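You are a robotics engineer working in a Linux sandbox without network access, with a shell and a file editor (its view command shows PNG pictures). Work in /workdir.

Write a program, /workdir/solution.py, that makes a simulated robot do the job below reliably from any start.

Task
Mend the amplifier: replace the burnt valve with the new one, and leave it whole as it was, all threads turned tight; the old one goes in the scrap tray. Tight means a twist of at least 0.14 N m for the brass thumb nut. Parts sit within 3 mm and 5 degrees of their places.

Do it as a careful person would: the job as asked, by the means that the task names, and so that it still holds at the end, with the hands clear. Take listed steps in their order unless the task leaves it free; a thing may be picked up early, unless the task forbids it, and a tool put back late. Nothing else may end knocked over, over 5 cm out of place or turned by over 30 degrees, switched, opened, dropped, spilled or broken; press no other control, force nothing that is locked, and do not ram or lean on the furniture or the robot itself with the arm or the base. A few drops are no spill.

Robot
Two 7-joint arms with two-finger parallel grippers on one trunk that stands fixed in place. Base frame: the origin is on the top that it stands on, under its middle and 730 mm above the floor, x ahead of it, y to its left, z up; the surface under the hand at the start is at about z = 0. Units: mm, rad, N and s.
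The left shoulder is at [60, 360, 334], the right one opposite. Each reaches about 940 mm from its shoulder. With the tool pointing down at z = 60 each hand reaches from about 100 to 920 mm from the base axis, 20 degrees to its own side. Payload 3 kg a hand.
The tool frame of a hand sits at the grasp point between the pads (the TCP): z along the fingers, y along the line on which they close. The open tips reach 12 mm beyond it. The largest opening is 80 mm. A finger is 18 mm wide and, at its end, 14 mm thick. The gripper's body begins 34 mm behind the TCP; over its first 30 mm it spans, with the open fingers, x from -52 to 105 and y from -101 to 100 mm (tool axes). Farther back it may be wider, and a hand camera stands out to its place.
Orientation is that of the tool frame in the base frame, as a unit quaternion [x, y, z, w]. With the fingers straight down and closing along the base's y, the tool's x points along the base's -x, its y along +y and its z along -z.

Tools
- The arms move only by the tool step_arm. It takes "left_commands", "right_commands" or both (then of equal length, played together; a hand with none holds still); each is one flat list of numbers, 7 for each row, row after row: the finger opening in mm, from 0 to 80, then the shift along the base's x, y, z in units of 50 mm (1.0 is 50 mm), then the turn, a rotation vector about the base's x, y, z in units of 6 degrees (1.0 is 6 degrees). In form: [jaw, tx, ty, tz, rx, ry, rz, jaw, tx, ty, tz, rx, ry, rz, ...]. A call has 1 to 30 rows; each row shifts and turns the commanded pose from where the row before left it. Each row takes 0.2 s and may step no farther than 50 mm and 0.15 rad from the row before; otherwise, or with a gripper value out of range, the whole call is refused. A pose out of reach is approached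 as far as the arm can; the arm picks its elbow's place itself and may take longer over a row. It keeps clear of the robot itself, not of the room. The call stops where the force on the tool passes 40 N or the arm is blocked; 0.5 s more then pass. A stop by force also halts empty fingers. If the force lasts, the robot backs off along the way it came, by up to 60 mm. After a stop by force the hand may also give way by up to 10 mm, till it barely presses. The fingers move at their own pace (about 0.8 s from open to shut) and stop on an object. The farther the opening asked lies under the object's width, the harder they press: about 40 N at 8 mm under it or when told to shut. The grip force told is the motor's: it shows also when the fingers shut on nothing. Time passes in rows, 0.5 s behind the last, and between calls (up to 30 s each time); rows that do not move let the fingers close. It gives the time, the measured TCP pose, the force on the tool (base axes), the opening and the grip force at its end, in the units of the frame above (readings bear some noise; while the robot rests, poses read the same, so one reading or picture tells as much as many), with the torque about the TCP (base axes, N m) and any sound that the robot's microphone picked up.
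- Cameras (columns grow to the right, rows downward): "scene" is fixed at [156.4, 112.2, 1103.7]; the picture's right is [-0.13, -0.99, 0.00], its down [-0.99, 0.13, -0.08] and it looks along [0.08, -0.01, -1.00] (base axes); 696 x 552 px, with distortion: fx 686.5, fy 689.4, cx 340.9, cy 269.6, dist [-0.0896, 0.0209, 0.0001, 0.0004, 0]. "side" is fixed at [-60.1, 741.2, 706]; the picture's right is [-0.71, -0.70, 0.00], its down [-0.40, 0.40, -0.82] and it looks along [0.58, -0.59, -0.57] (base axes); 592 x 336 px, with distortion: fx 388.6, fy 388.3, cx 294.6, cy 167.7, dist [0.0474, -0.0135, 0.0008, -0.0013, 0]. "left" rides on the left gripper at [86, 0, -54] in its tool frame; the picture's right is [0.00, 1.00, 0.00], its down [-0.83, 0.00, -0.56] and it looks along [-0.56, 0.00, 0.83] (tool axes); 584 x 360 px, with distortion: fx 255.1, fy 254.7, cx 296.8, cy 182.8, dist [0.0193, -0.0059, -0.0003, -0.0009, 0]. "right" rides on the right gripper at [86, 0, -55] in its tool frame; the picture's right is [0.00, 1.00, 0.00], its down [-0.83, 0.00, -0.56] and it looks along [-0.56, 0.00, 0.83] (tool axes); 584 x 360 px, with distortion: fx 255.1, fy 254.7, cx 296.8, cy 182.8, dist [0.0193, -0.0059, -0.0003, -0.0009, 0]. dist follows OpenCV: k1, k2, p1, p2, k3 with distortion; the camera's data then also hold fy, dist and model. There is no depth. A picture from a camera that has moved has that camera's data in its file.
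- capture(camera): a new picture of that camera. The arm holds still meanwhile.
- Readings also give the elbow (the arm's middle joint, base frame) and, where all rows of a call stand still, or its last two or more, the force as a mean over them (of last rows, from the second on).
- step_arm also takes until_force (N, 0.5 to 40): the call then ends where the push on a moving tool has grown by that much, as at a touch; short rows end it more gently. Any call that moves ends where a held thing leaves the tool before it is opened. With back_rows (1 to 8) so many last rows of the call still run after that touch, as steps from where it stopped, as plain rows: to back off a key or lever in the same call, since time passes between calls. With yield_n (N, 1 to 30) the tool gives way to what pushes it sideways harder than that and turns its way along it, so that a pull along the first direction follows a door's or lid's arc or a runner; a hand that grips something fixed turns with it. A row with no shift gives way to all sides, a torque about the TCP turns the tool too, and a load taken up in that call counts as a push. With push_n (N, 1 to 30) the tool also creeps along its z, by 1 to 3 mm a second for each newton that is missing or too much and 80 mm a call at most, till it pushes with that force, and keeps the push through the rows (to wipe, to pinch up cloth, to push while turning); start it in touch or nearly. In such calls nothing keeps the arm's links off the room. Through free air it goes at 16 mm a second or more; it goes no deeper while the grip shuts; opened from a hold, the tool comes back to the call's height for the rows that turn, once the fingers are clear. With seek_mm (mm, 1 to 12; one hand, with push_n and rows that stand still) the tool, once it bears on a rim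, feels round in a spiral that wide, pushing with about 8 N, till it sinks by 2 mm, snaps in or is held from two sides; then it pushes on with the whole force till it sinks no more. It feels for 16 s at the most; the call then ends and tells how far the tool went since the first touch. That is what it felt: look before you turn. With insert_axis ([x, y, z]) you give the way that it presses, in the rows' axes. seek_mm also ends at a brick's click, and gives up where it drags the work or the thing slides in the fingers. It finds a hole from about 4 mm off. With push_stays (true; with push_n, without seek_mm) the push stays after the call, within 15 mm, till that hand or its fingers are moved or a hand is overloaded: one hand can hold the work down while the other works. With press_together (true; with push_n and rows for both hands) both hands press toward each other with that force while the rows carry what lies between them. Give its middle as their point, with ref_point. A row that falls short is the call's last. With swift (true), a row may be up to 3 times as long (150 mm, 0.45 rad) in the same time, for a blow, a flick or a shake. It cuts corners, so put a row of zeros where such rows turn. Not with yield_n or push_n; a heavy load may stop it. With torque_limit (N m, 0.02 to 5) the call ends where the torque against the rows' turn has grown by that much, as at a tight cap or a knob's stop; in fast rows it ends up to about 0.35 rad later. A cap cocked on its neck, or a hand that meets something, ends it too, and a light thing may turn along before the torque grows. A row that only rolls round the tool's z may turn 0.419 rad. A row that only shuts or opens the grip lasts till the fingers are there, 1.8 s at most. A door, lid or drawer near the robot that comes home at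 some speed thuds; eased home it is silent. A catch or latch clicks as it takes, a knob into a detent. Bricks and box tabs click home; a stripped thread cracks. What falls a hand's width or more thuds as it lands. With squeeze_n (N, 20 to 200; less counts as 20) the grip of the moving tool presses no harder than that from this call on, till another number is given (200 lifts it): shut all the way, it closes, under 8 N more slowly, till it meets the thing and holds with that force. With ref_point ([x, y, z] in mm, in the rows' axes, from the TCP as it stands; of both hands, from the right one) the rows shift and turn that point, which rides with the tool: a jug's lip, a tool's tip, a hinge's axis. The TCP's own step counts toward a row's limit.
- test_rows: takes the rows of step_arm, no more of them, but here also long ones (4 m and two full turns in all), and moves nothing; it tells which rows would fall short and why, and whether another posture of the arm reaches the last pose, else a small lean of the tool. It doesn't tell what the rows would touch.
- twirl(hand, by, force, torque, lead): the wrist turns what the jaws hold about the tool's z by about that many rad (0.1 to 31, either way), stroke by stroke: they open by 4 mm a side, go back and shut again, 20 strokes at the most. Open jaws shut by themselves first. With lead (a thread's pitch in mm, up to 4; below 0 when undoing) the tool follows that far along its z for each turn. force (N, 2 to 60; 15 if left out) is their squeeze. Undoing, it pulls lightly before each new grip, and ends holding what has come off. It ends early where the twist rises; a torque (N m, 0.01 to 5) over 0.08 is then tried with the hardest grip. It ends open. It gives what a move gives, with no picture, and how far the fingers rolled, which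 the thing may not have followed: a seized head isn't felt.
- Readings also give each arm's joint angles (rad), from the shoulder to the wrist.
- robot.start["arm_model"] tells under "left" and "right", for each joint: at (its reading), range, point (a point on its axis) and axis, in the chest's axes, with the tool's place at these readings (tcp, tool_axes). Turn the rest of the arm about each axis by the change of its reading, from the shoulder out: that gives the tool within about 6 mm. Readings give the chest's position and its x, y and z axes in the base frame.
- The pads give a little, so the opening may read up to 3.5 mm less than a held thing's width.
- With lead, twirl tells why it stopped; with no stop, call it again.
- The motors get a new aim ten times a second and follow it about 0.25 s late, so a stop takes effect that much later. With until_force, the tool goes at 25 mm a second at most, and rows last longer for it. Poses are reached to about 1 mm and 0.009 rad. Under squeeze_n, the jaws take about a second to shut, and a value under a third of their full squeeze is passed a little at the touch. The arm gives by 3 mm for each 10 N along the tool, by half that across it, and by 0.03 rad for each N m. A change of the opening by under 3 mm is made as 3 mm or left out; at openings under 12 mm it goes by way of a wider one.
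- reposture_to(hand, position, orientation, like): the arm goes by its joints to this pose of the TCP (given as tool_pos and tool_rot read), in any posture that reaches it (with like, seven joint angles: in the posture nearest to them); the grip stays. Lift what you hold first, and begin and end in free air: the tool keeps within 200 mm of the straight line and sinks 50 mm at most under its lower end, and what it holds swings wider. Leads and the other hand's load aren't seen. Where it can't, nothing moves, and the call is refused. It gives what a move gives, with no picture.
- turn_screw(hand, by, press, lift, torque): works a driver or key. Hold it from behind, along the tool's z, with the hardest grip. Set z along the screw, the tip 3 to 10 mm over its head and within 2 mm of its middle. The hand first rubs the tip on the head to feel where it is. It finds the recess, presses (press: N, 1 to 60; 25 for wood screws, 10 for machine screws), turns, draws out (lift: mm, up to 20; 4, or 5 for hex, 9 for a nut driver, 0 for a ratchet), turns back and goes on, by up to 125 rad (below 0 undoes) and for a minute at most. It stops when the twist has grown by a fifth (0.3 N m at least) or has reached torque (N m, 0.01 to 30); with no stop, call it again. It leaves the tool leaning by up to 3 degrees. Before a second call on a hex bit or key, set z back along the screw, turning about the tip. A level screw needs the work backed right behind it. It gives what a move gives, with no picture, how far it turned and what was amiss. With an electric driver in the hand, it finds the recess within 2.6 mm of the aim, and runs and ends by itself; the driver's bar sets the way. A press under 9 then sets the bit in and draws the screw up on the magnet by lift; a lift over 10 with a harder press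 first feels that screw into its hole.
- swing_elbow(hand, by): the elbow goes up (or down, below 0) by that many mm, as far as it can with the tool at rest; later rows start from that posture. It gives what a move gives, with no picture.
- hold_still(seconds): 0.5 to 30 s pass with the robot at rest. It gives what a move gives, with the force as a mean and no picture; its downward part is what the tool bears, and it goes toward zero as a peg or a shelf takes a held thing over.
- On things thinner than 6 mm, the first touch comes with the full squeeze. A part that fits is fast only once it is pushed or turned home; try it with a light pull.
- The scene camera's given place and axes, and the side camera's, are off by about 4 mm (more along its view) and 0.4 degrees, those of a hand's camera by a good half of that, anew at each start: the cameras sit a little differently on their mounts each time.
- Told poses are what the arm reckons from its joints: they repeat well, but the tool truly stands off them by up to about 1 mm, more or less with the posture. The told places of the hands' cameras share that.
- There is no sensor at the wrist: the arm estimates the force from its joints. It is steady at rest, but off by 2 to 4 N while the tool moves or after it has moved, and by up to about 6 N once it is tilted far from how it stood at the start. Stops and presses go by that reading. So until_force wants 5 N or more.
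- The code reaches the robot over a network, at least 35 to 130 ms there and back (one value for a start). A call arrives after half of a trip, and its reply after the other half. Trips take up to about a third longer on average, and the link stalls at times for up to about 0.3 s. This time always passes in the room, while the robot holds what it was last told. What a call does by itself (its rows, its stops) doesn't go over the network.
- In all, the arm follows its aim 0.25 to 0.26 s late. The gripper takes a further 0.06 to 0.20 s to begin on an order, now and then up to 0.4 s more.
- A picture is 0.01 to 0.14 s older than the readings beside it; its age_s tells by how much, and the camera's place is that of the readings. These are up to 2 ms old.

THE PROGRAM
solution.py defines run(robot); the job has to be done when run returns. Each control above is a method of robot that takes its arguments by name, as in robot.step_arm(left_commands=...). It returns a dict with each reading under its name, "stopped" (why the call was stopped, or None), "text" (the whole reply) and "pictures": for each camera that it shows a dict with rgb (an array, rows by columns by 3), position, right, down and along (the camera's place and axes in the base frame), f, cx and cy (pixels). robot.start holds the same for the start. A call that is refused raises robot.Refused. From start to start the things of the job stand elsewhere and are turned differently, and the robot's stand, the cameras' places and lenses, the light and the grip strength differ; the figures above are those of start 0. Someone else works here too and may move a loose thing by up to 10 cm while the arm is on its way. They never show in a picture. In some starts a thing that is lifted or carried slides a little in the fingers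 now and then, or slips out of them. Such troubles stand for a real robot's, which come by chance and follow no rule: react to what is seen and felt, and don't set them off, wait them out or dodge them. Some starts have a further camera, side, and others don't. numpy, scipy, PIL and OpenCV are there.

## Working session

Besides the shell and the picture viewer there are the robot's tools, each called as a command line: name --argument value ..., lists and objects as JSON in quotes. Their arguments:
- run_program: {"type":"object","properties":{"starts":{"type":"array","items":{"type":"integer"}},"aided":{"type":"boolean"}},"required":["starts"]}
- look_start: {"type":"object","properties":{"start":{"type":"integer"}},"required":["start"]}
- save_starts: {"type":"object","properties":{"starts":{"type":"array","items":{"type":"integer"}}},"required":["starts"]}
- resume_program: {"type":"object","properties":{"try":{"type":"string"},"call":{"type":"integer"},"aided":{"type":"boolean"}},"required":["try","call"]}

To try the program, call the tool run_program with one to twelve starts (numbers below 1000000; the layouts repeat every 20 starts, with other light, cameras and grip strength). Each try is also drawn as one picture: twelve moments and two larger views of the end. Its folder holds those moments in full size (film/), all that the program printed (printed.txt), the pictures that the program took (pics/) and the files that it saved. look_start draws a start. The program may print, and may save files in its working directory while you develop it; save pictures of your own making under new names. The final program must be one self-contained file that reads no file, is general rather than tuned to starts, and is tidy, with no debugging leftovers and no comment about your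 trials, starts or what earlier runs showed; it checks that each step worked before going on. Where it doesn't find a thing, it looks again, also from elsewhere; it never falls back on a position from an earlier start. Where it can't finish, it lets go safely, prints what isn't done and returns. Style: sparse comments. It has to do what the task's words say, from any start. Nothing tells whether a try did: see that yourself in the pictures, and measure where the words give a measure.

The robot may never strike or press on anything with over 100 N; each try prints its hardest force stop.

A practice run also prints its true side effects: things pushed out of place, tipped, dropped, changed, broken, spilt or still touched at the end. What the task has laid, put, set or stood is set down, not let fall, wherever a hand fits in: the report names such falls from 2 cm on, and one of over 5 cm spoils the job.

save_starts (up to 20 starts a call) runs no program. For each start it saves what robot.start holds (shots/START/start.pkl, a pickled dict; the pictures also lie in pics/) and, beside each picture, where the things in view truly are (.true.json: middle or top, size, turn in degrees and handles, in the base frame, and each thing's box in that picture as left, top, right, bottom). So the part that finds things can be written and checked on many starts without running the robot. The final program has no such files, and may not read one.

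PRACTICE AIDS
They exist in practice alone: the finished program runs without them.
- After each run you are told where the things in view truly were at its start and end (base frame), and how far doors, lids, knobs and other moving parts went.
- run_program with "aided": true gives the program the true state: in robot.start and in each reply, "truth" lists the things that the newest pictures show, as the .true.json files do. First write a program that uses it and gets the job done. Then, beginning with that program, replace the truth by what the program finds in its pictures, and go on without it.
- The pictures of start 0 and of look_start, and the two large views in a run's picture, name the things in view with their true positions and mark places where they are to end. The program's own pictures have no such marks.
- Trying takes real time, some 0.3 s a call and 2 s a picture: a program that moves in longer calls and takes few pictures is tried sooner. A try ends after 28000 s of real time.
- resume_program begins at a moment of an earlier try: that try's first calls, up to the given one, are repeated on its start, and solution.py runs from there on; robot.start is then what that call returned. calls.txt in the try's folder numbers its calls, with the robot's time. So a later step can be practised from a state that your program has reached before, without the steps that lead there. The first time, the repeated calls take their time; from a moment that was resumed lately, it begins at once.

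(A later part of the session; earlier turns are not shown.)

```bash
cd /workdir && cat src/f_job.py
```

```text
class Job:
    def __init__(self, robot):
        readings = dict(robot.start)
        self.left, self.right = Arm(robot, "left", readings), Arm(robot, "right", readings)
        self.arm, self.parked = self.left, []
        self.amp = self.tray = self.block = self.ground = self.leaflet = self.valve = None
        self.cage = self.shield = None
        self.nuts, self.studs, self.seats = {}, {}, {}
        self.put_down = None
        self.asides = itertools.cycle([0 * X, 0 * X, 40 * Y, 40 * Y, -40 * X, -40 * X])

    def park(self, arm):
        if arm not in self.parked:
            arm.unwind()
            if self.amp is not None:
                arm.fly((350, self.amp[1] + 540, 440) if arm is self.left else (380, -520, 440), DOWN)
            self.parked.append(arm)

    def use(self, arm):
        self.park(self.right if arm is self.left else self.left)
        self.arm = arm
        if arm in self.parked:
            self.parked.remove(arm)
        return arm

    # Finding things

    def survey(self):
        views = []
        for arm, y in ((self.left, 330), (self.right, -120)):
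            self.arm, fits = arm, []
            for yaw in (0, 15, -15):
                view = arm.look_down(np.array([400, y, 470]), yaw, 50)
                fits.append(camera_offset(view))
                if fits[-1][1] > 0.8:
                    break
            arm.offset = arm.offset + max(fits, key=lambda fit: fit[1])[0]
            arm.balance = arm.balance * white_balance(arm.view())
            views.append(arm.look_down(np.array([400, y, 470]) + next(self.asides)))
        self.ground = ground = Ground(views)
        self.amp = need(ground.amplifier(), "the amplifier")
        self.tray = need(ground.tray(), "the scrap tray")
        self.block = need(ground.block(), "the wooden block")
        self.leaflet = ground.leaflet(self.amp)

    def look_at_amplifier(self, arm, caged):
        for shift, height in ((0, 430), (-30, 380), (20, 480)):
            view = arm.look_down(place(self.amp, (40 + shift, shift, height)), self.amp[2])
            pose = fit_chassis(view, self.amp, caged)
            if pose is None:
                pose = Ground([view]).amplifier()
                pose = None if pose is None else fit_chassis(view, pose, caged)
            if pose is not None:
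                break
        self.amp = need(pose, "the amplifier")
        return view

    def solids(self):
        """What stands on the mat while the amplifier is open, as (pose, box, top)."""
        solids = [(self.amp, box, top) for box, top in FITTINGS + [(CHASSIS, CHASSIS_Z), ((-12, 44, 112, 144), NUT_TOP)]]
        solids += [(self.block, BLOCK, BLOCK_Z - 3), (self.tray, TRAY, TRAY_Z)] + self.leaflet
        if self.cage is not None:
            solids += [(self.cage, CAGE_BODY[0], CAGE_GRIP + 14), (self.cage, CAGE_FOOT, MAT_Z + 3)]
        if self.shield is not None:
            solids.append((at(self.shield, 0), SHIELD, MAT_Z + 76))
        return solids

    def free_spot(self, ground, box, near, yaw):
        """The pose nearest to near at which such a box stands on the bare mat."""
        bare = ground.mat.copy()
        for pose, taken, _ in self.solids():
            bare &= beyond(pose, taken, ground.points) > 0
        spots = ground.points[ground.fitting(bare, box, yaw, 11)]
        check(len(spots), "the mat has no free place")
        return at(spots[np.argmin(np.linalg.norm(spots - at(near, 0), axis=1))], yaw)

    # The thumb nuts. end is 1 for the left one, which the right arm works, and -1 for the right one.

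    def over_nut(self, end, swing=35):
        return pointing(self.amp[2] + 180 - end * (90 - swing), 36)

    def look_at_end(self, end):
        """Looks at this end of the chassis. Returns the arm, its view and the pose of the amplifier in it."""
        arm = self.use(self.right if end > 0 else self.left)
        for _ in range(2):
            arm.travel(place(self.amp, (0, end * STUD_Y, 230)), self.over_nut(end), 32)
            view = arm.view()
            pose = fit_chassis(view, self.amp, True)
            if pose is not None:
                return arm, view, pose
            self.look_at_amplifier(arm, True)
        raise Trouble("the amplifier wasn't found")

    def close_in_on_nut(self, arm, end, nut):
        """Brings the open fingers around the nut whose top is at about this place. Returns its true place."""
        for height, reach in ((45, 8), (22, 5)):
            arm.fly(nut + height * Z, self.over_nut(end))
            nut = need(find_nut(arm.view(), nut, reach), "the nut")
        arm.fly(nut + 20 * Z, self.over_nut(end))
        arm.approach(nut + 3.5 * Z, self.over_nut(end))
        return nut

    def feel_nut(self, arm, end, nut):
        """The height of the TCP with the shut fingertips on the nut."""
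        axes = self.over_nut(end)
        tips = at(nut - axes @ (-9, 0, 12), nut[2] + 15)
        arm.move(at(arm.aim, tips[2] + 10), axes)
        arm.jaw = 0.0
        arm.move(tips + 10 * Z)
        arm.rest(2, squeeze_n=25)
        arm.touch(tips[2], above=8)
        arm.shift(-0.7 * Z)
        height = arm.tcp[2]
        arm.move(tips + 10 * Z)
        arm.open(32)
        arm.fly(at(nut, tips[2] + 10), axes)
        return height

    def grip_nut(self, arm, p, force):
        """Grips the nut on its stud. That draws the hand over its middle, and p is corrected by as much."""
        before, across = arm.tcp, arm.axes[:, 1]
        check(abs(arm.grip(force) - NUT_WIDTH) < 3, "the fingers missed the nut")
        p += 0.8 * across * ((arm.tcp - before) @ across)

    def stroke(self, arm, end, p, sense, **options):
        """Turns the nut by the little that the cage leaves room for; sense 1 undoes it."""
        first, last = (20, 50) if sense * end > 0 else (50, 20)
        arm.move(p, self.over_nut(end, first))
        self.grip_nut(arm, p, 60 if sense > 0 else 40)
        stopped = arm.move(p, self.over_nut(end, last), swing=4, **options)
        arm.open(32)
        return stopped

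    def spin(self, arm, end, p, sense, cycles):
        """Spins a loose nut by wiping it with each finger in turn."""
        axes = self.over_nut(end, 25)
        across, middle = axes[:, 1], p - 2 * unit(axes[:, 2] * [1, 1, 0])
        along = sense * np.cross(Z, across)
        arm.move(p, axes)
        arm.open(24)
        cycle = [middle + 7 * a * along + 3.7 * b * across for a, b in ((-1, -1), (1, -1), (1, 1), (-1, 1))]
        arm.follow([(corner, axes) for corner in [middle - 7 * along] + cycle * cycles + [middle - 7 * along, p]])

    def comes_up(self, arm, p):
        self.grip_nut(arm, p, 25)
        height = arm.tcp[2]
        arm.shift(3 * Z)
        free = arm.tcp[2] - height > 2
        if not free:
            arm.shift(-3 * Z)
        return free

    def lay_nut_down(self, arm, end):
        spot = place(self.amp, (31.5, end * 131, NUT_TOP - 3))
        arm.move(at(arm.aim, 102), step=10)
        arm.move(at(spot, 102), self.over_nut(end), step=15)
        arm.touch(CHASSIS_Z + NUT_GRIP)
        self.nuts[end] = spot
        arm.open(28)
        arm.shift(40 * Z)

    def take_off_nut(self, end):
        arm, view, amp = self.look_at_end(end)
        self.put_down = lambda arm: self.lay_nut_down(arm, end)
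        nut = find_nut(view, place(amp, (0, end * STUD_Y, NUT_TOP)), 5)
        if nut is None and end in self.nuts:
            return
        nut = self.close_in_on_nut(arm, end, need(nut, "the nut"))
        p = nut + 3.5 * Z
        if end not in self.seats:
            self.studs[end] = (nut - at(amp, 0)) @ rz(amp[2])
            self.seats[end] = self.feel_nut(arm, end, nut)
            arm.approach(p, self.over_nut(end))
        for batch in range(16):
            for _ in range(2 * (batch % 8 == 0)):
                self.stroke(arm, end, p, 1)
            self.spin(arm, end, p, 1, 6)
            p[2] = min(p[2] + 0.9, NUT_TOP + 7.5)
            if batch > 2 and self.comes_up(arm, p):
                self.nuts[end], arm.held = nut, arm.opening
                return self.lay_nut_down(arm, end)
            arm.open(32)
        raise Trouble("the nut doesn't come off")

    def put_on_nut(self, end):
        arm, view, amp = self.look_at_end(end)
        self.put_down = lambda arm: self.lay_nut_down(arm, end)
        stud = place(amp, self.studs[end])
        if find_nut(view, stud + 3 * Z, 3) is None:
            arm.jaw = 28.0
            nut = need(find_nut(view, self.nuts[end], 40), "the nut")
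            self.nuts[end] = self.close_in_on_nut(arm, end, nut)
            check(arm.take(25, NUT_WIDTH), "the fingers missed the nut")
            self.start_nut(arm, end, stud)
        else:
            self.close_in_on_nut(arm, end, stud + 3 * Z)
        self.run_nut_down(arm, end, stud)

    def start_nut(self, arm, end, stud):
        arm.move(at(arm.aim, 102), step=10)
        arm.fly(at(stud, 102), self.over_nut(end))
        for _ in range(3):
            nut = need(find_nut(arm.view(), arm.tcp - 3.5 * Z, 6), "the nut")
            arm.move(at(arm.tcp + stud - nut, 100), self.over_nut(end))
            if arm.touch(86, above=11) < 89 or arm.seek(4, 3) < 89:
                break
            arm.fly(at(stud, 102), self.over_nut(end))
        else:
            raise Trouble("the nut doesn't go on its stud")
        p = at(stud, 84.5)
        for _ in range(5):
            arm.held = None
            arm.move(at(arm.aim, arm.tcp[2] - 1.5), self.over_nut(end, 35 - 15 * end), swing=4)
            if not self.comes_up(arm, p):
                return arm.open(32)
            arm.shift(-3 * Z)
            arm.open(32)
            arm.move(at(stud, 86), self.over_nut(end, 35 + 15 * end))
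            arm.grip(25)
        raise Trouble("the nut's thread doesn't catch")

    def tighten(self, arm, end, p):
        """Tells whether the nut has borne the twist that was asked in three strokes."""
        borne = 0
        for _ in range(10):
            borne += self.stroke(arm, end, p, -1, torque_limit=TIGHT)
            if borne == 3:
                return True
        return False

    def run_nut_down(self, arm, end, stud):
        p, rise = at(stud, NUT_TOP + 3.5), 5.0
        self.grip_nut(arm, p, 25)
        arm.open(32)
        for _ in range(6):
            for _ in range(int(rise) + 2):
                self.spin(arm, end, p + np.clip(rise - 1, 0, 4) * Z, -1, 6)
                rise -= 0.9
            arm.open(32)
            for _ in range(2):
                self.stroke(arm, end, p, -1)
            rise = self.feel_nut(arm, end, at(p, NUT_TOP)) - self.seats[end]
            arm.approach(p, self.over_nut(end))
            if rise < 0.9 and self.tighten(arm, end, p):
                break
        else:
            raise Trouble("the nut doesn't get tight")
        arm.move(axes=self.over_nut(end))
        arm.shift(40 * Z)

    # The cage

    def set_cage_down(self, arm):
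        axes = pointing(self.cage[2] - 90)
        arm.move(at(arm.aim, CLEAR_Z), step=15)
        arm.fly((self.cage[0], self.amp[1] - 40, CLEAR_Z), axes, step=25)
        arm.fly(at(self.cage, MAT_Z + CAGE_GRIP + 40), axes, step=25)
        arm.touch(MAT_Z + CAGE_GRIP)
        arm.open(40)
        arm.shift(50 * Z)

    def take_off_cage(self):
        arm = self.use(self.left)
        self.look_at_amplifier(arm, True)
        self.cage, self.put_down = None, self.set_cage_down
        self.cage = self.free_spot(self.ground, CAGE_FOOT, (245, -165), self.amp[2])
        axes = pointing(self.amp[2] - 90)
        for aside in (0, -12, 12):
            handle = place(self.amp, (aside, 0, CHASSIS_Z + CAGE_GRIP))
            arm.travel(handle + 48 * Z, axes, 48, 0 if aside else CLEAR_Z)
            if arm.touch(handle[2], above=48, below=0) > handle[2] + 3:
                arm.shift(4 * Z)
            if arm.aim[2] < handle[2] + 27 and arm.take(60, 12):
                break
            arm.open(48)
            arm.move(handle + 48 * Z)
        else:
            raise Trouble("the fingers missed the cage")
        arm.move(at(self.amp, arm.aim[2]), step=4, until_force=8)
        check(not arm.shift(20 * Z, step=5, until_force=16), "the cage doesn't come off")
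        self.set_cage_down(arm)

    def put_on_cage(self):
        arm = self.use(self.left)
        self.look_at_amplifier(arm, False)
        for height in (150, 50):
            arm.travel(place(self.cage, (0, height / 4, MAT_Z + CAGE_GRIP + height)), pointing(self.cage[2] - 90), 60,
                       0 if height < 100 else CLEAR_Z)
            seen = need(find_cage(arm.view()), "the cage")
            turned = wrap(2 * (seen[2] - self.cage[2])) / 2
            if apart(seen, self.cage) > 6 or abs(turned) > 3:
                self.cage = at(seen, self.cage[2] + turned)
        handle, axes = at(self.cage, MAT_Z + CAGE_GRIP), pointing(self.cage[2] - 90)
        arm.jaw = 40.0
        arm.fly(handle + 25 * Z, axes)
        arm.approach(handle, axes)
        check(arm.take(60, 12), "the fingers missed the cage")
        self.put_down = self.set_cage_down
        seat, axes = at(self.amp, CHASSIS_Z + CAGE_GRIP), pointing(self.amp[2] - 90)
        arm.move(handle + 40 * Z, step=15)
        arm.fly((handle[0], self.amp[1] - 40, CLEAR_Z), axes, step=25)
        arm.fly(at(seat, CLEAR_Z), axes, step=25)
        check(not arm.move(seat + 28 * Z, axes, step=10, until_force=10), "the cage doesn't go over the valves")
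        for along, twist in ((0, 0), (0, 0.8), (0, -0.8), (5, 0), (-5, 0), (0, 1.6), (0, -1.6)):
            arm.move(place(self.amp, (0, along, seat[2] + 28)), rz(twist) @ axes, step=8)
            height = arm.touch(seat[2], above=28)
            if height < seat[2] + 7 or arm.seek(5, 4) < height - 9:
                arm.open(40)
                return arm.shift(50 * Z)
        raise Trouble("the cage doesn't go on its studs")

    # The shield and the burnt valve

    def reach_into_socket(self, arm, jaw, z):
        self.look_at_amplifier(arm, False)
        p, axes = place(self.amp, (0, SOCKET_Y, z)), pointing(self.amp[2] + 90)
        arm.travel(at(p, 158), axes, jaw)
        arm.approach(p, axes)

    def set_shield_down(self, arm):
        arm.move(at(arm.aim, CARRY_Z), step=20)
        arm.travel(at(self.shield, MAT_Z + SHIELD_GRIP + 30), pointing(self.amp[2] + 90), height=CARRY_Z)
        arm.touch(MAT_Z + SHIELD_GRIP)
        arm.open(56)
        arm.shift(50 * Z)

    def take_off_shield(self):
        arm = self.use(self.right)
        self.shield, self.put_down = None, self.set_shield_down
        self.shield = self.free_spot(self.ground, SHIELD, place(self.amp, (48, -185, 0)), 0)
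        self.reach_into_socket(arm, 56, CHASSIS_Z + SHIELD_GRIP)
        if not arm.take(30, 39.5):
            return arm.open(56)
        arm.shift(15 * Z, step=5)
        self.set_shield_down(arm)

    def put_on_shield(self):
        arm = self.use(self.right)
        self.look_at_amplifier(arm, False)
        top, axes = at(self.shield, MAT_Z + 76), pointing(self.amp[2] + 90)
        for height, reach in ((110, 40), (40, 10)):
            arm.travel(top + height * Z, axes, 60, 0 if height < 100 else CLEAR_Z)
            seen = need(find_shield(arm.view(), top, reach), "the shield")
            if apart(seen, top) > 4:
                self.shield = top = seen
        arm.fly(top + 20 * Z, axes)
        arm.approach(at(top, MAT_Z + SHIELD_GRIP), axes)
        check(arm.take(30, 39.5), "the fingers missed the shield")
        self.put_down = self.set_shield_down
        seat = place(self.amp, (0, SOCKET_Y, CHASSIS_Z + SHIELD_GRIP))
        arm.travel(at(seat, 220), axes, height=CARRY_Z)
        for _ in range(3):
            check(arm.touch(seat[2], above=100) < seat[2] + 35, "the shield doesn't go over the valve")
            if arm.press_home(16):
                arm.open(56)
                return arm.shift(50 * Z)
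            arm.move(at(seat, arm.aim[2] + 12), axes)
        raise Trouble("the shield doesn't snap home")

    def scrap_burnt_valve(self):
        arm = self.use(self.right)
        self.reach_into_socket(arm, 44, 114)
        check(arm.take(30, 27), "the fingers missed the burnt valve")
        self.put_down = self.lay_in_tray
        arm.shift(20 * Z, step=3)
        self.lay_in_tray(arm)

    def lay_in_tray(self, arm):
        axes, load = pointing(-70, 58), block_of((-19, 19), (-19, 19), (-20, 68), 90)
        for _ in range(4):
            arm.travel(at(self.tray, 225) + 130 * rz(-70)[:, 0], pointing(-70, CAMERA_LEAN), height=CARRY_Z)
            self.tray = need(Ground([arm.view().hide(load)]).tray(), "the scrap tray")
            p = at(self.tray, 55) + 14 * rz(-70)[:, 0]
            arm.fly(p + 110 * Z, axes, step=30)
            arm.fly(p + 45 * Z, axes, step=20)
            if shows_tray(arm.view().hide(load), self.tray):
                arm.touch(p[2], above=30, below=12)
                arm.open(50)
                return arm.shift(60 * Z)
        raise Trouble("the scrap tray wasn't found")

    # The new valve

    def look_for_valve(self, arm):
        if arm.wound(0.6):
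            arm.unwind()
        for eye in ((400, 200, 470), (330, 100, 430), (450, 300, 470), (350, -100, 470)):
            view = arm.look_down(np.array(eye) + self.amp[1] * Y)
            self.valve = find_valve(view, view.eye, 400, self.tray)
            if self.valve is not None:
                break
        need(self.valve, "the new valve")
        eye = at(self.valve, 300)
        eye[0] = max(eye[0], arm.shoulder[0] + 260)
        self.valve = need(find_valve(arm.look_down(eye), self.valve, 120, self.tray), "the new valve")

    def strain(self, arm, valve, grasp):
        """How awkward this grasp of the lying valve is; inf where there's no room for it."""
        p, axes = valve_grasp(valve, *grasp)
        _, lean, roll, along, depth = grasp
        wrist = apart(p - 210 * axes[:, 2], arm.shoulder)
        turned = abs(arm.heading(p, axes) - bearing(p - arm.shoulder))
        if not 275 < wrist < 770 or turned > 150 or hand_room(self.solids(), p, axes, 44) < 4:
            return np.inf
        return abs(lean) / 20 + abs(roll) / 8 + along / 8 + (depth - 5) ** 2 / 20 + max(0, 335 - wrist) / 5 + turned / 150

    def can_upright(self, valve):
        return abs(wrap(valve[2] + 10)) < 65 and self.strain(self.left, valve, UPRIGHTING) < 8

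    def plan_carry(self):
        """An arm, a grasp and a better place for the valve, from which it can be stood up."""
        solids, spots, best = self.solids(), [], place(self.block, (10, 90, 0))
        for p, yaw in itertools.product(place(self.block, grid(np.arange(-130, 60, 20), np.arange(-30, 130, 20)).reshape(-1, 3)),
                                        (0, -30, 30, -60)):
            outline = place(at(p, yaw), block_of((-52, 52), (-32, 32), (MAT_Z, MAT_Z)))
            if clearance(solids, outline) > 0 and self.ground.covers(outline) and self.can_upright(at(p, yaw)):
                spots.append(at(p, yaw))
        ways = list(itertools.product((self.left, self.right), CARRYING))
        plans = [(cost + more, arm, grasp, spot)
                 for cost, (arm, grasp) in cheapest(ways, lambda way: self.strain(way[0], self.valve, way[1]), 20)
                 for more, spot in cheapest(spots, lambda spot: self.strain(arm, spot, grasp) + apart(spot, self.valve) / 100
                                            + apart(spot, best) / 50 + abs(spot[2]) / 25, 12)[::4]]
        for _, arm, grasp, spot in sorted(plans, key=lambda plan: plan[0]):
            start, end = valve_grasp(self.valve, *grasp), valve_grasp(spot, *grasp)
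            if arm.reaches(arm.route(arm.pose, start, CLEAR_Z) + self.low_route(arm, start, end)):
                return arm, grasp, spot
        raise Trouble("no hand gets at the new valve")

    def low_route(self, arm, start, end):
        """The lowest route on which a lying valve and the hand pass everything."""
        solids = self.solids()
        for height in range(70, 220, 20):
            corners = arm.route(start, end, height)
            if all(hand_room(solids, p, axes, 27) > 12 and clearance(solids, ring(55, -30, 16)[:, 0] + p) > 0
                   for p, axes in between(start, corners, 20, 10) if p[2] > height - 1):
                break
        return corners

    def lay_valve_down(self, arm, spot, grasp):
        p, axes = valve_grasp(spot, *grasp)
        for corner in self.low_route(arm, arm.pose, (p + 24 * Z, axes)):
            arm.fly(*corner, step=30)
        arm.touch(p[2])
        arm.open(44)
        arm.shift(60 * Z)

    def grasp_valve(self, arm, grasp):
        for height in (100, 35):
            p, axes = valve_grasp(self.valve, *grasp)
            arm.travel(p + height * Z, axes, 44, 0 if height < 100 else CLEAR_Z)
            seen = need(find_valve(arm.view(), self.valve, 10), "the new valve")
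            check(apart(seen, self.valve) < 10 and abs(wrap(seen[2] - self.valve[2])) < 14, "the new valve has moved")
            if grasp == UPRIGHTING or arm is self.right:
                self.valve = seen
        arm.approach(*valve_grasp(self.valve, *grasp))
        self.put_down = lambda arm: self.lay_valve_down(arm, self.valve, grasp)
        check(arm.take(30, 26.5), "the fingers missed the new valve")

    def stand_valve_up(self):
        arm = self.use(self.left)
        view = arm.look_down(at(self.block, 300))
        hole = need(find_hole(view, at(self.block, BLOCK_Z)), "the block's hole")
        self.block = at(hole, self.block[2])
        for _ in range(3):
            self.look_for_valve(self.use(self.left))
            if self.can_upright(self.valve):
                break
            arm, grasp, spot = self.plan_carry()
            self.grasp_valve(self.use(arm), grasp)
            self.lay_valve_down(arm, spot, grasp)
        else:
            raise Trouble("the new valve doesn't lie well")
        arm = self.left
        self.grasp_valve(arm, UPRIGHTING)
        arm.shift(70 * Z, step=15)
        axes = pointing(-75, -47)
        p = at(hole, 64.3) - 3.5 * rz(-75)[:, 0]
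        arm.fly(at(hole, 125), pointing(-35), step=30)
        arm.fly(at(p, 115), axes)
        check(arm.touch(p[2], above=35, below=8) < p[2] + 6 or arm.seek(5, 6) < p[2] + 6, "the new valve doesn't go into the block")
        arm.open(50)
        arm.shift(-50 * axes[:, 2])
        arm.shift(60 * Z)

    def plug_valve_in(self):
        arm = self.use(self.left)
        if arm.wound(0.6):
            arm.unwind()
        self.look_at_amplifier(arm, False)
        foot, stripe = at(self.block, BLOCK_Z), None
        for yaw in (0, -70, -140, 70, 140, -35, -105, 35, 105):
            arm.travel(at(foot, 125) - 20 * rz(yaw)[:, 0], pointing(yaw), 60, 0 if yaw else CLEAR_Z)
            view = arm.view()
            seen = find_base(view, foot, (4, 4, 0.3))
            stripe = find_stripe(view, foot if seen is None else seen)
            if stripe is not None:
                break
        need(stripe, "the new valve's stripe")
        yaw = min((wrap(stripe - 180 + aside) for aside in (-40, 40)), key=abs)
        arm.travel(at(foot, 115), pointing(yaw), 44, 0)
        arm.approach(foot + VALVE_GRIP * Z, pointing(yaw))
        check(arm.take(45, 26.5), "the fingers missed the new valve")
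        self.put_down = lambda arm: self.stand_in_block(arm, yaw)
        arm.shift(25 * Z, step=8)
        socket = place(self.amp, (0, SOCKET_Y, 64))
        arm.travel(at(socket, 190), pointing(wrap(yaw + self.amp[2] + 180 - stripe)), height=CARRY_Z - 20)
        for _ in range(3):
            view = arm.view()
            seen = find_socket(view, socket)
            foot = need(find_base(view, arm.tcp - VALVE_GRIP * Z, (0.7, 0.7, 8)), "the new valve")
            error = wrap(self.amp[2] + 180 - need(find_stripe(view, foot), "the new valve's stripe"))
            p = (socket if seen is None else seen) - rz(error) @ (foot - arm.tcp)
            arm.fly(at(p, 165), rz(error) @ arm.axes)
            arm.touch(114, above=40)
            if arm.press_home(25):
                arm.open(40)
                return arm.shift(60 * Z)
            arm.shift(20 * Z, step=4)
            arm.fly(at(socket, 190), arm.aim_axes)
        raise Trouble("the new valve doesn't go into its socket")

    def stand_in_block(self, arm, yaw):
        arm.travel(at(self.block, BLOCK_Z + VALVE_GRIP + 45), pointing(yaw), height=CARRY_Z - 20)
        arm.touch(BLOCK_Z + VALVE_GRIP, above=45)
        arm.seek(5, 4)
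        arm.open(44)
        arm.shift(60 * Z)

    # The order of work

    def recover(self):
        """Sets down what the hand holds, and draws the hand back."""
        arm = self.arm
        if arm.held:
            with contextlib.suppress(Trouble):
                return self.put_down(arm)
        with contextlib.suppress(Trouble):
            if arm.held:
                arm.touch(MAT_Z + 20, above=500)
            arm.open(np.clip(arm.opening + 8, 32, 80))
            arm.shift(60 * Z)

    def steps(self):
        return [("look over the bench", self.survey),
                ("take off the left nut", lambda: self.take_off_nut(1)),
                ("take off the right nut", lambda: self.take_off_nut(-1)),
                ("take off the cage", self.take_off_cage),
                ("take off the shield", self.take_off_shield),
                ("put the burnt valve in the scrap tray", self.scrap_burnt_valve),
                ("stand the new valve in the block", self.stand_valve_up),
                ("plug the new valve in", self.plug_valve_in),
                ("put on the shield", self.put_on_shield),
                ("put on the cage", self.put_on_cage),
                ("screw on the right nut", lambda: self.put_on_nut(-1)),
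                ("screw on the left nut", lambda: self.put_on_nut(1))]

    def attempt(self, step):
        for _ in range(3):
            try:
                step()
                return None
            except Trouble as trouble:
                fault = trouble
                self.recover()
        return fault


def run(robot):
    job = Job(robot)
    steps = job.steps()
    for index, (_, step) in enumerate(steps):
        fault = job.attempt(step)
        if fault:
            print(f"Stopped because {fault}. Not done:", "; ".join(name for name, _ in steps[index:]))
            break
    job.park(job.left)
    job.park(job.right)
```

```bash
cd /workdir && cat dbg.py dev.py
```

```text
# ---- development hooks ----
import pickle as _pk, sys as _sys
np.set_printoptions(precision=2, suppress=True, linewidth=220)
_LOG = []
def log(*a):
    if not _LOG: _LOG.append(open('log.txt', 'w'))
    print(*a, file=_LOG[0], flush=True)
def _where(skip=2):
    f, names = _sys._getframe(skip), []
    while f:
        n = f.f_code.co_name
        if n == 'run': break
        if not n.startswith(('_', '<')) and n not in ('follow', 'move', 'rest', 'shift', 'view', 'call'): names.append(n)
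        f = f.f_back
    return names[::-1]
_N = [0]
_call = Arm.call
def _logged_call(self, name, **kw):
    reply = _call(self, name, **kw); _N[0] += 1
    w = _where()
    if name == 'capture':
        p = reply['pictures'][self.side]
        fn = 'p%04d_%s_%s' % (_N[0], self.side[0], w[-1] if w else 'run')
        _pk.dump({**p, 'tcp': self.tcp, 'R': self.axes, 'opening': self.opening, 'offset': self.offset, 'balance': self.balance, 'truth': reply.get('truth'), 'where': w}, open(fn + '.pkl', 'wb'))
        log(_N[0], 'PIC', fn)
    else:
        extra = [l[:110] for l in reply['text'].split('\n') if not l.startswith(('left joints', 'right joints', 'left_', 'right_', 'chest', 'time_s', 'head pan', 'stops so'))]
        opts = {k: v for k, v in kw.items() if not k.endswith('commands') and name == 'step_arm'}
        log(_N[0], '%.1f' % reply['time_s'], self.side[0], '/'.join(w[-3:]), name if name != 'step_arm' else '', opts or '', 'at', self.tcp, 'F', self.read('force'), 'T', self.read('torque'), 'op', self.opening, self.read('grip_force'), 'j', self.read('joint angles'), extra or '')
    return reply
Arm.call = _logged_call
def now(readings, name): return [t for t in readings.get('truth') or [] if t['name'] == name and 'centre' in t]
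def _fmt(x):
    if isinstance(x, (np.ndarray, float, np.floating)): return str(np.round(x, 2))
    if isinstance(x, tuple): return '(' + ', '.join(_fmt(y) for y in x) + ')'
    return str(x)[:60]
def _wrap(name, holder=None):
    f = globals()[name] if holder is None else getattr(holder, name)
    def g(*a, **k):
        r = f(*a, **k)
        log('   =', name, _fmt(r), '<-', [_fmt(x) for x in a if isinstance(x, np.ndarray) and x.size < 5])
        return r
    if holder is None: globals()[name] = g
    else: setattr(holder, name, g)
for _n in ('camera_offset', 'white_balance', 'fit_chassis', 'find_nut', 'find_valve', 'find_cage', 'find_shield', 'find_hole', 'find_socket', 'find_stripe', 'find_base', 'shows_tray'): _wrap(_n)
for _n in ('amplifier', 'tray', 'block', 'leaflet'): _wrap(_n, Ground)
for _n in ('touch', 'seek', 'reaches'): _wrap(_n, Arm)
if 'Job' in globals():
    for _n in ('feel_nut', 'free_spot', 'plan_carry', 'comes_up'): _wrap(_n, Job)
    _tinit = Trouble.__init__
    def _ti(self, *a):
        _tinit(self, *a); log('!!! TROUBLE', a, _where()); print('!', _N[0], _where()[1:3], str(a[0])[:80])
    Trouble.__init__ = _ti
    _view = Arm.view
    _last = {}
    def _v(self):
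        v = _view(self)
        out = []
        for t in self.readings.get('truth') or []:
            if 'centre' not in t: continue
            k = t['name'] + ('' if 'nut' not in t['name'] else 'L' if t['centre'][1] > _last.get('amplifier chassis', [[0, 75]])[0][1] else 'R')
            s = (t['centre'], t['yaw'], t['tilt'])
            if _last.get(k) != s: out.append((k,) + s); _last[k] = s
        if out: log('   TRUTH', out)
        return v
    Arm.view = _v
    _spin = Job.spin
    def _sp(self, arm, *a):
        _spin(self, arm, *a)
        if 'truth' in self.left.robot.start and _PEEK: arm.view()
    Job.spin = _sp
    _stroke = Job.stroke
    def _st(self, arm, *a, **k):
        r = _stroke(self, arm, *a, **k); log('   = stroke', int(r))
        if 'truth' in self.left.robot.start and _PEEK: arm.view()
        return r
    Job.stroke = _st
_PEEK = True
_PEEK = False
if 'Job' in globals():
    _reaches2 = Arm.reaches
    def _r2(self, *a, **k):
        _N[0] += 1
        return _reaches2(self, *a, **k)
    Arm.reaches = _r2
    _attempt = Job.attempt
    _STEP = [0]
    def _dump(job):
        d = {k: v for k, v in job.__dict__.items() if not isinstance(v, Arm) and k not in ('parked', 'ground', 'robot', 'put_down', 'asides')}
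        arms = {a.side: {k: v for k, v in a.__dict__.items() if k not in ('robot', 'readings')} for a in (job.left, job.right)}
        g = None if job.ground is None else {k: v for k, v in job.ground.__dict__.items() if k != 'views'}
        _pk.dump((d, arms, g, job.arm.side, [a.side for a in job.parked], _N[0]), open('state%02d.pkl' % _STEP[0], 'wb'))
        log('STATE', _STEP[0], 'call', _N[0])
    def _restore(job, path):
        d, arms, g, side, parked, n = _pk.load(open(path, 'rb'))
        job.__dict__.update(d)
        for s, a in arms.items(): getattr(job, s).__dict__.update(a)
        if g is not None:
            job.ground = Ground.__new__(Ground); job.ground.__dict__.update(g)
        job.arm, job.parked, _N[0] = getattr(job, side), [getattr(job, s) for s in parked], n
    def _at(self, step):
        _dump(self); _STEP[0] += 1
        return _attempt(self, step)
    Job.attempt = _at
    def _resume(path, first, last=99):
        init, steps = Job.__init__, Job.steps
        def i2(self, robot):
            init(self, robot); _restore(self, path); _STEP[0] = first
        Job.__init__ = i2
        Job.steps = lambda self: steps(self)[first:last]
import glob,pickle,sys,os
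import numpy as np
np.set_printoptions(precision=2,suppress=True,linewidth=200)
for f in sorted(glob.glob('/workdir/src/[a-z]_*.py')): exec(compile(open(f).read(),f,'exec'))
def loadv(f,opening=None,offset=None):
    p=pickle.load(open(f,'rb'))
    v=View(p,p['tcp'],p['R'],p.get('opening',80) if opening is None else opening,p.get('offset',np.zeros(3)) if offset is None else offset,p.get('balance',np.ones(3))); v.truth=p.get('truth'); v.pic=p
    return v
def tr(v,name): return [t for t in v.truth if t['name']==name and 'centre' in t]
def draw(v,pts,sc=4,half=None,img=None,col=(0,255,0),label=None):
    uv=v.project(np.asarray(pts,float).reshape(-1,3)); c=(uv.min(0)+uv.max(0))/2
    half=half or int((uv.max(0)-uv.min(0)).max()/2+10)
    hx,hy=(half,half) if np.isscalar(half) else half
    M=np.array([[sc,0,sc*(hx-c[0])],[0,sc,sc*(hy-c[1])]],float)
    src=v.rgb[...,::-1] if img is None else img
    im=cv2.warpAffine(np.clip(src,0,255).astype(np.uint8),M,(int(2*hx*sc),int(2*hy*sc)),flags=cv2.INTER_CUBIC)
    if im.ndim==2: im=cv2.cvtColor(im,cv2.COLOR_GRAY2BGR)
    for u in uv@M[:,:2].T+M[:,2]: cv2.circle(im,(int(round(u[0])),int(round(u[1]))),1,col,-1)
    if label: cv2.putText(im,label,(3,12),0,.42,(0,255,255),1)
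    return im
def sheet(ims,cols,out='/workdir/v/m.png'):
    h=max(i.shape[0] for i in ims);w=max(i.shape[1] for i in ims)
    ims=[cv2.copyMakeBorder(i,0,h-i.shape[0],0,w-i.shape[1],0) for i in ims]
    while len(ims)%cols: ims.append(ims[0]*0)
    cv2.imwrite(out,np.vstack([np.hstack(ims[i:i+cols]) for i in range(0,len(ims),cols)]))
```

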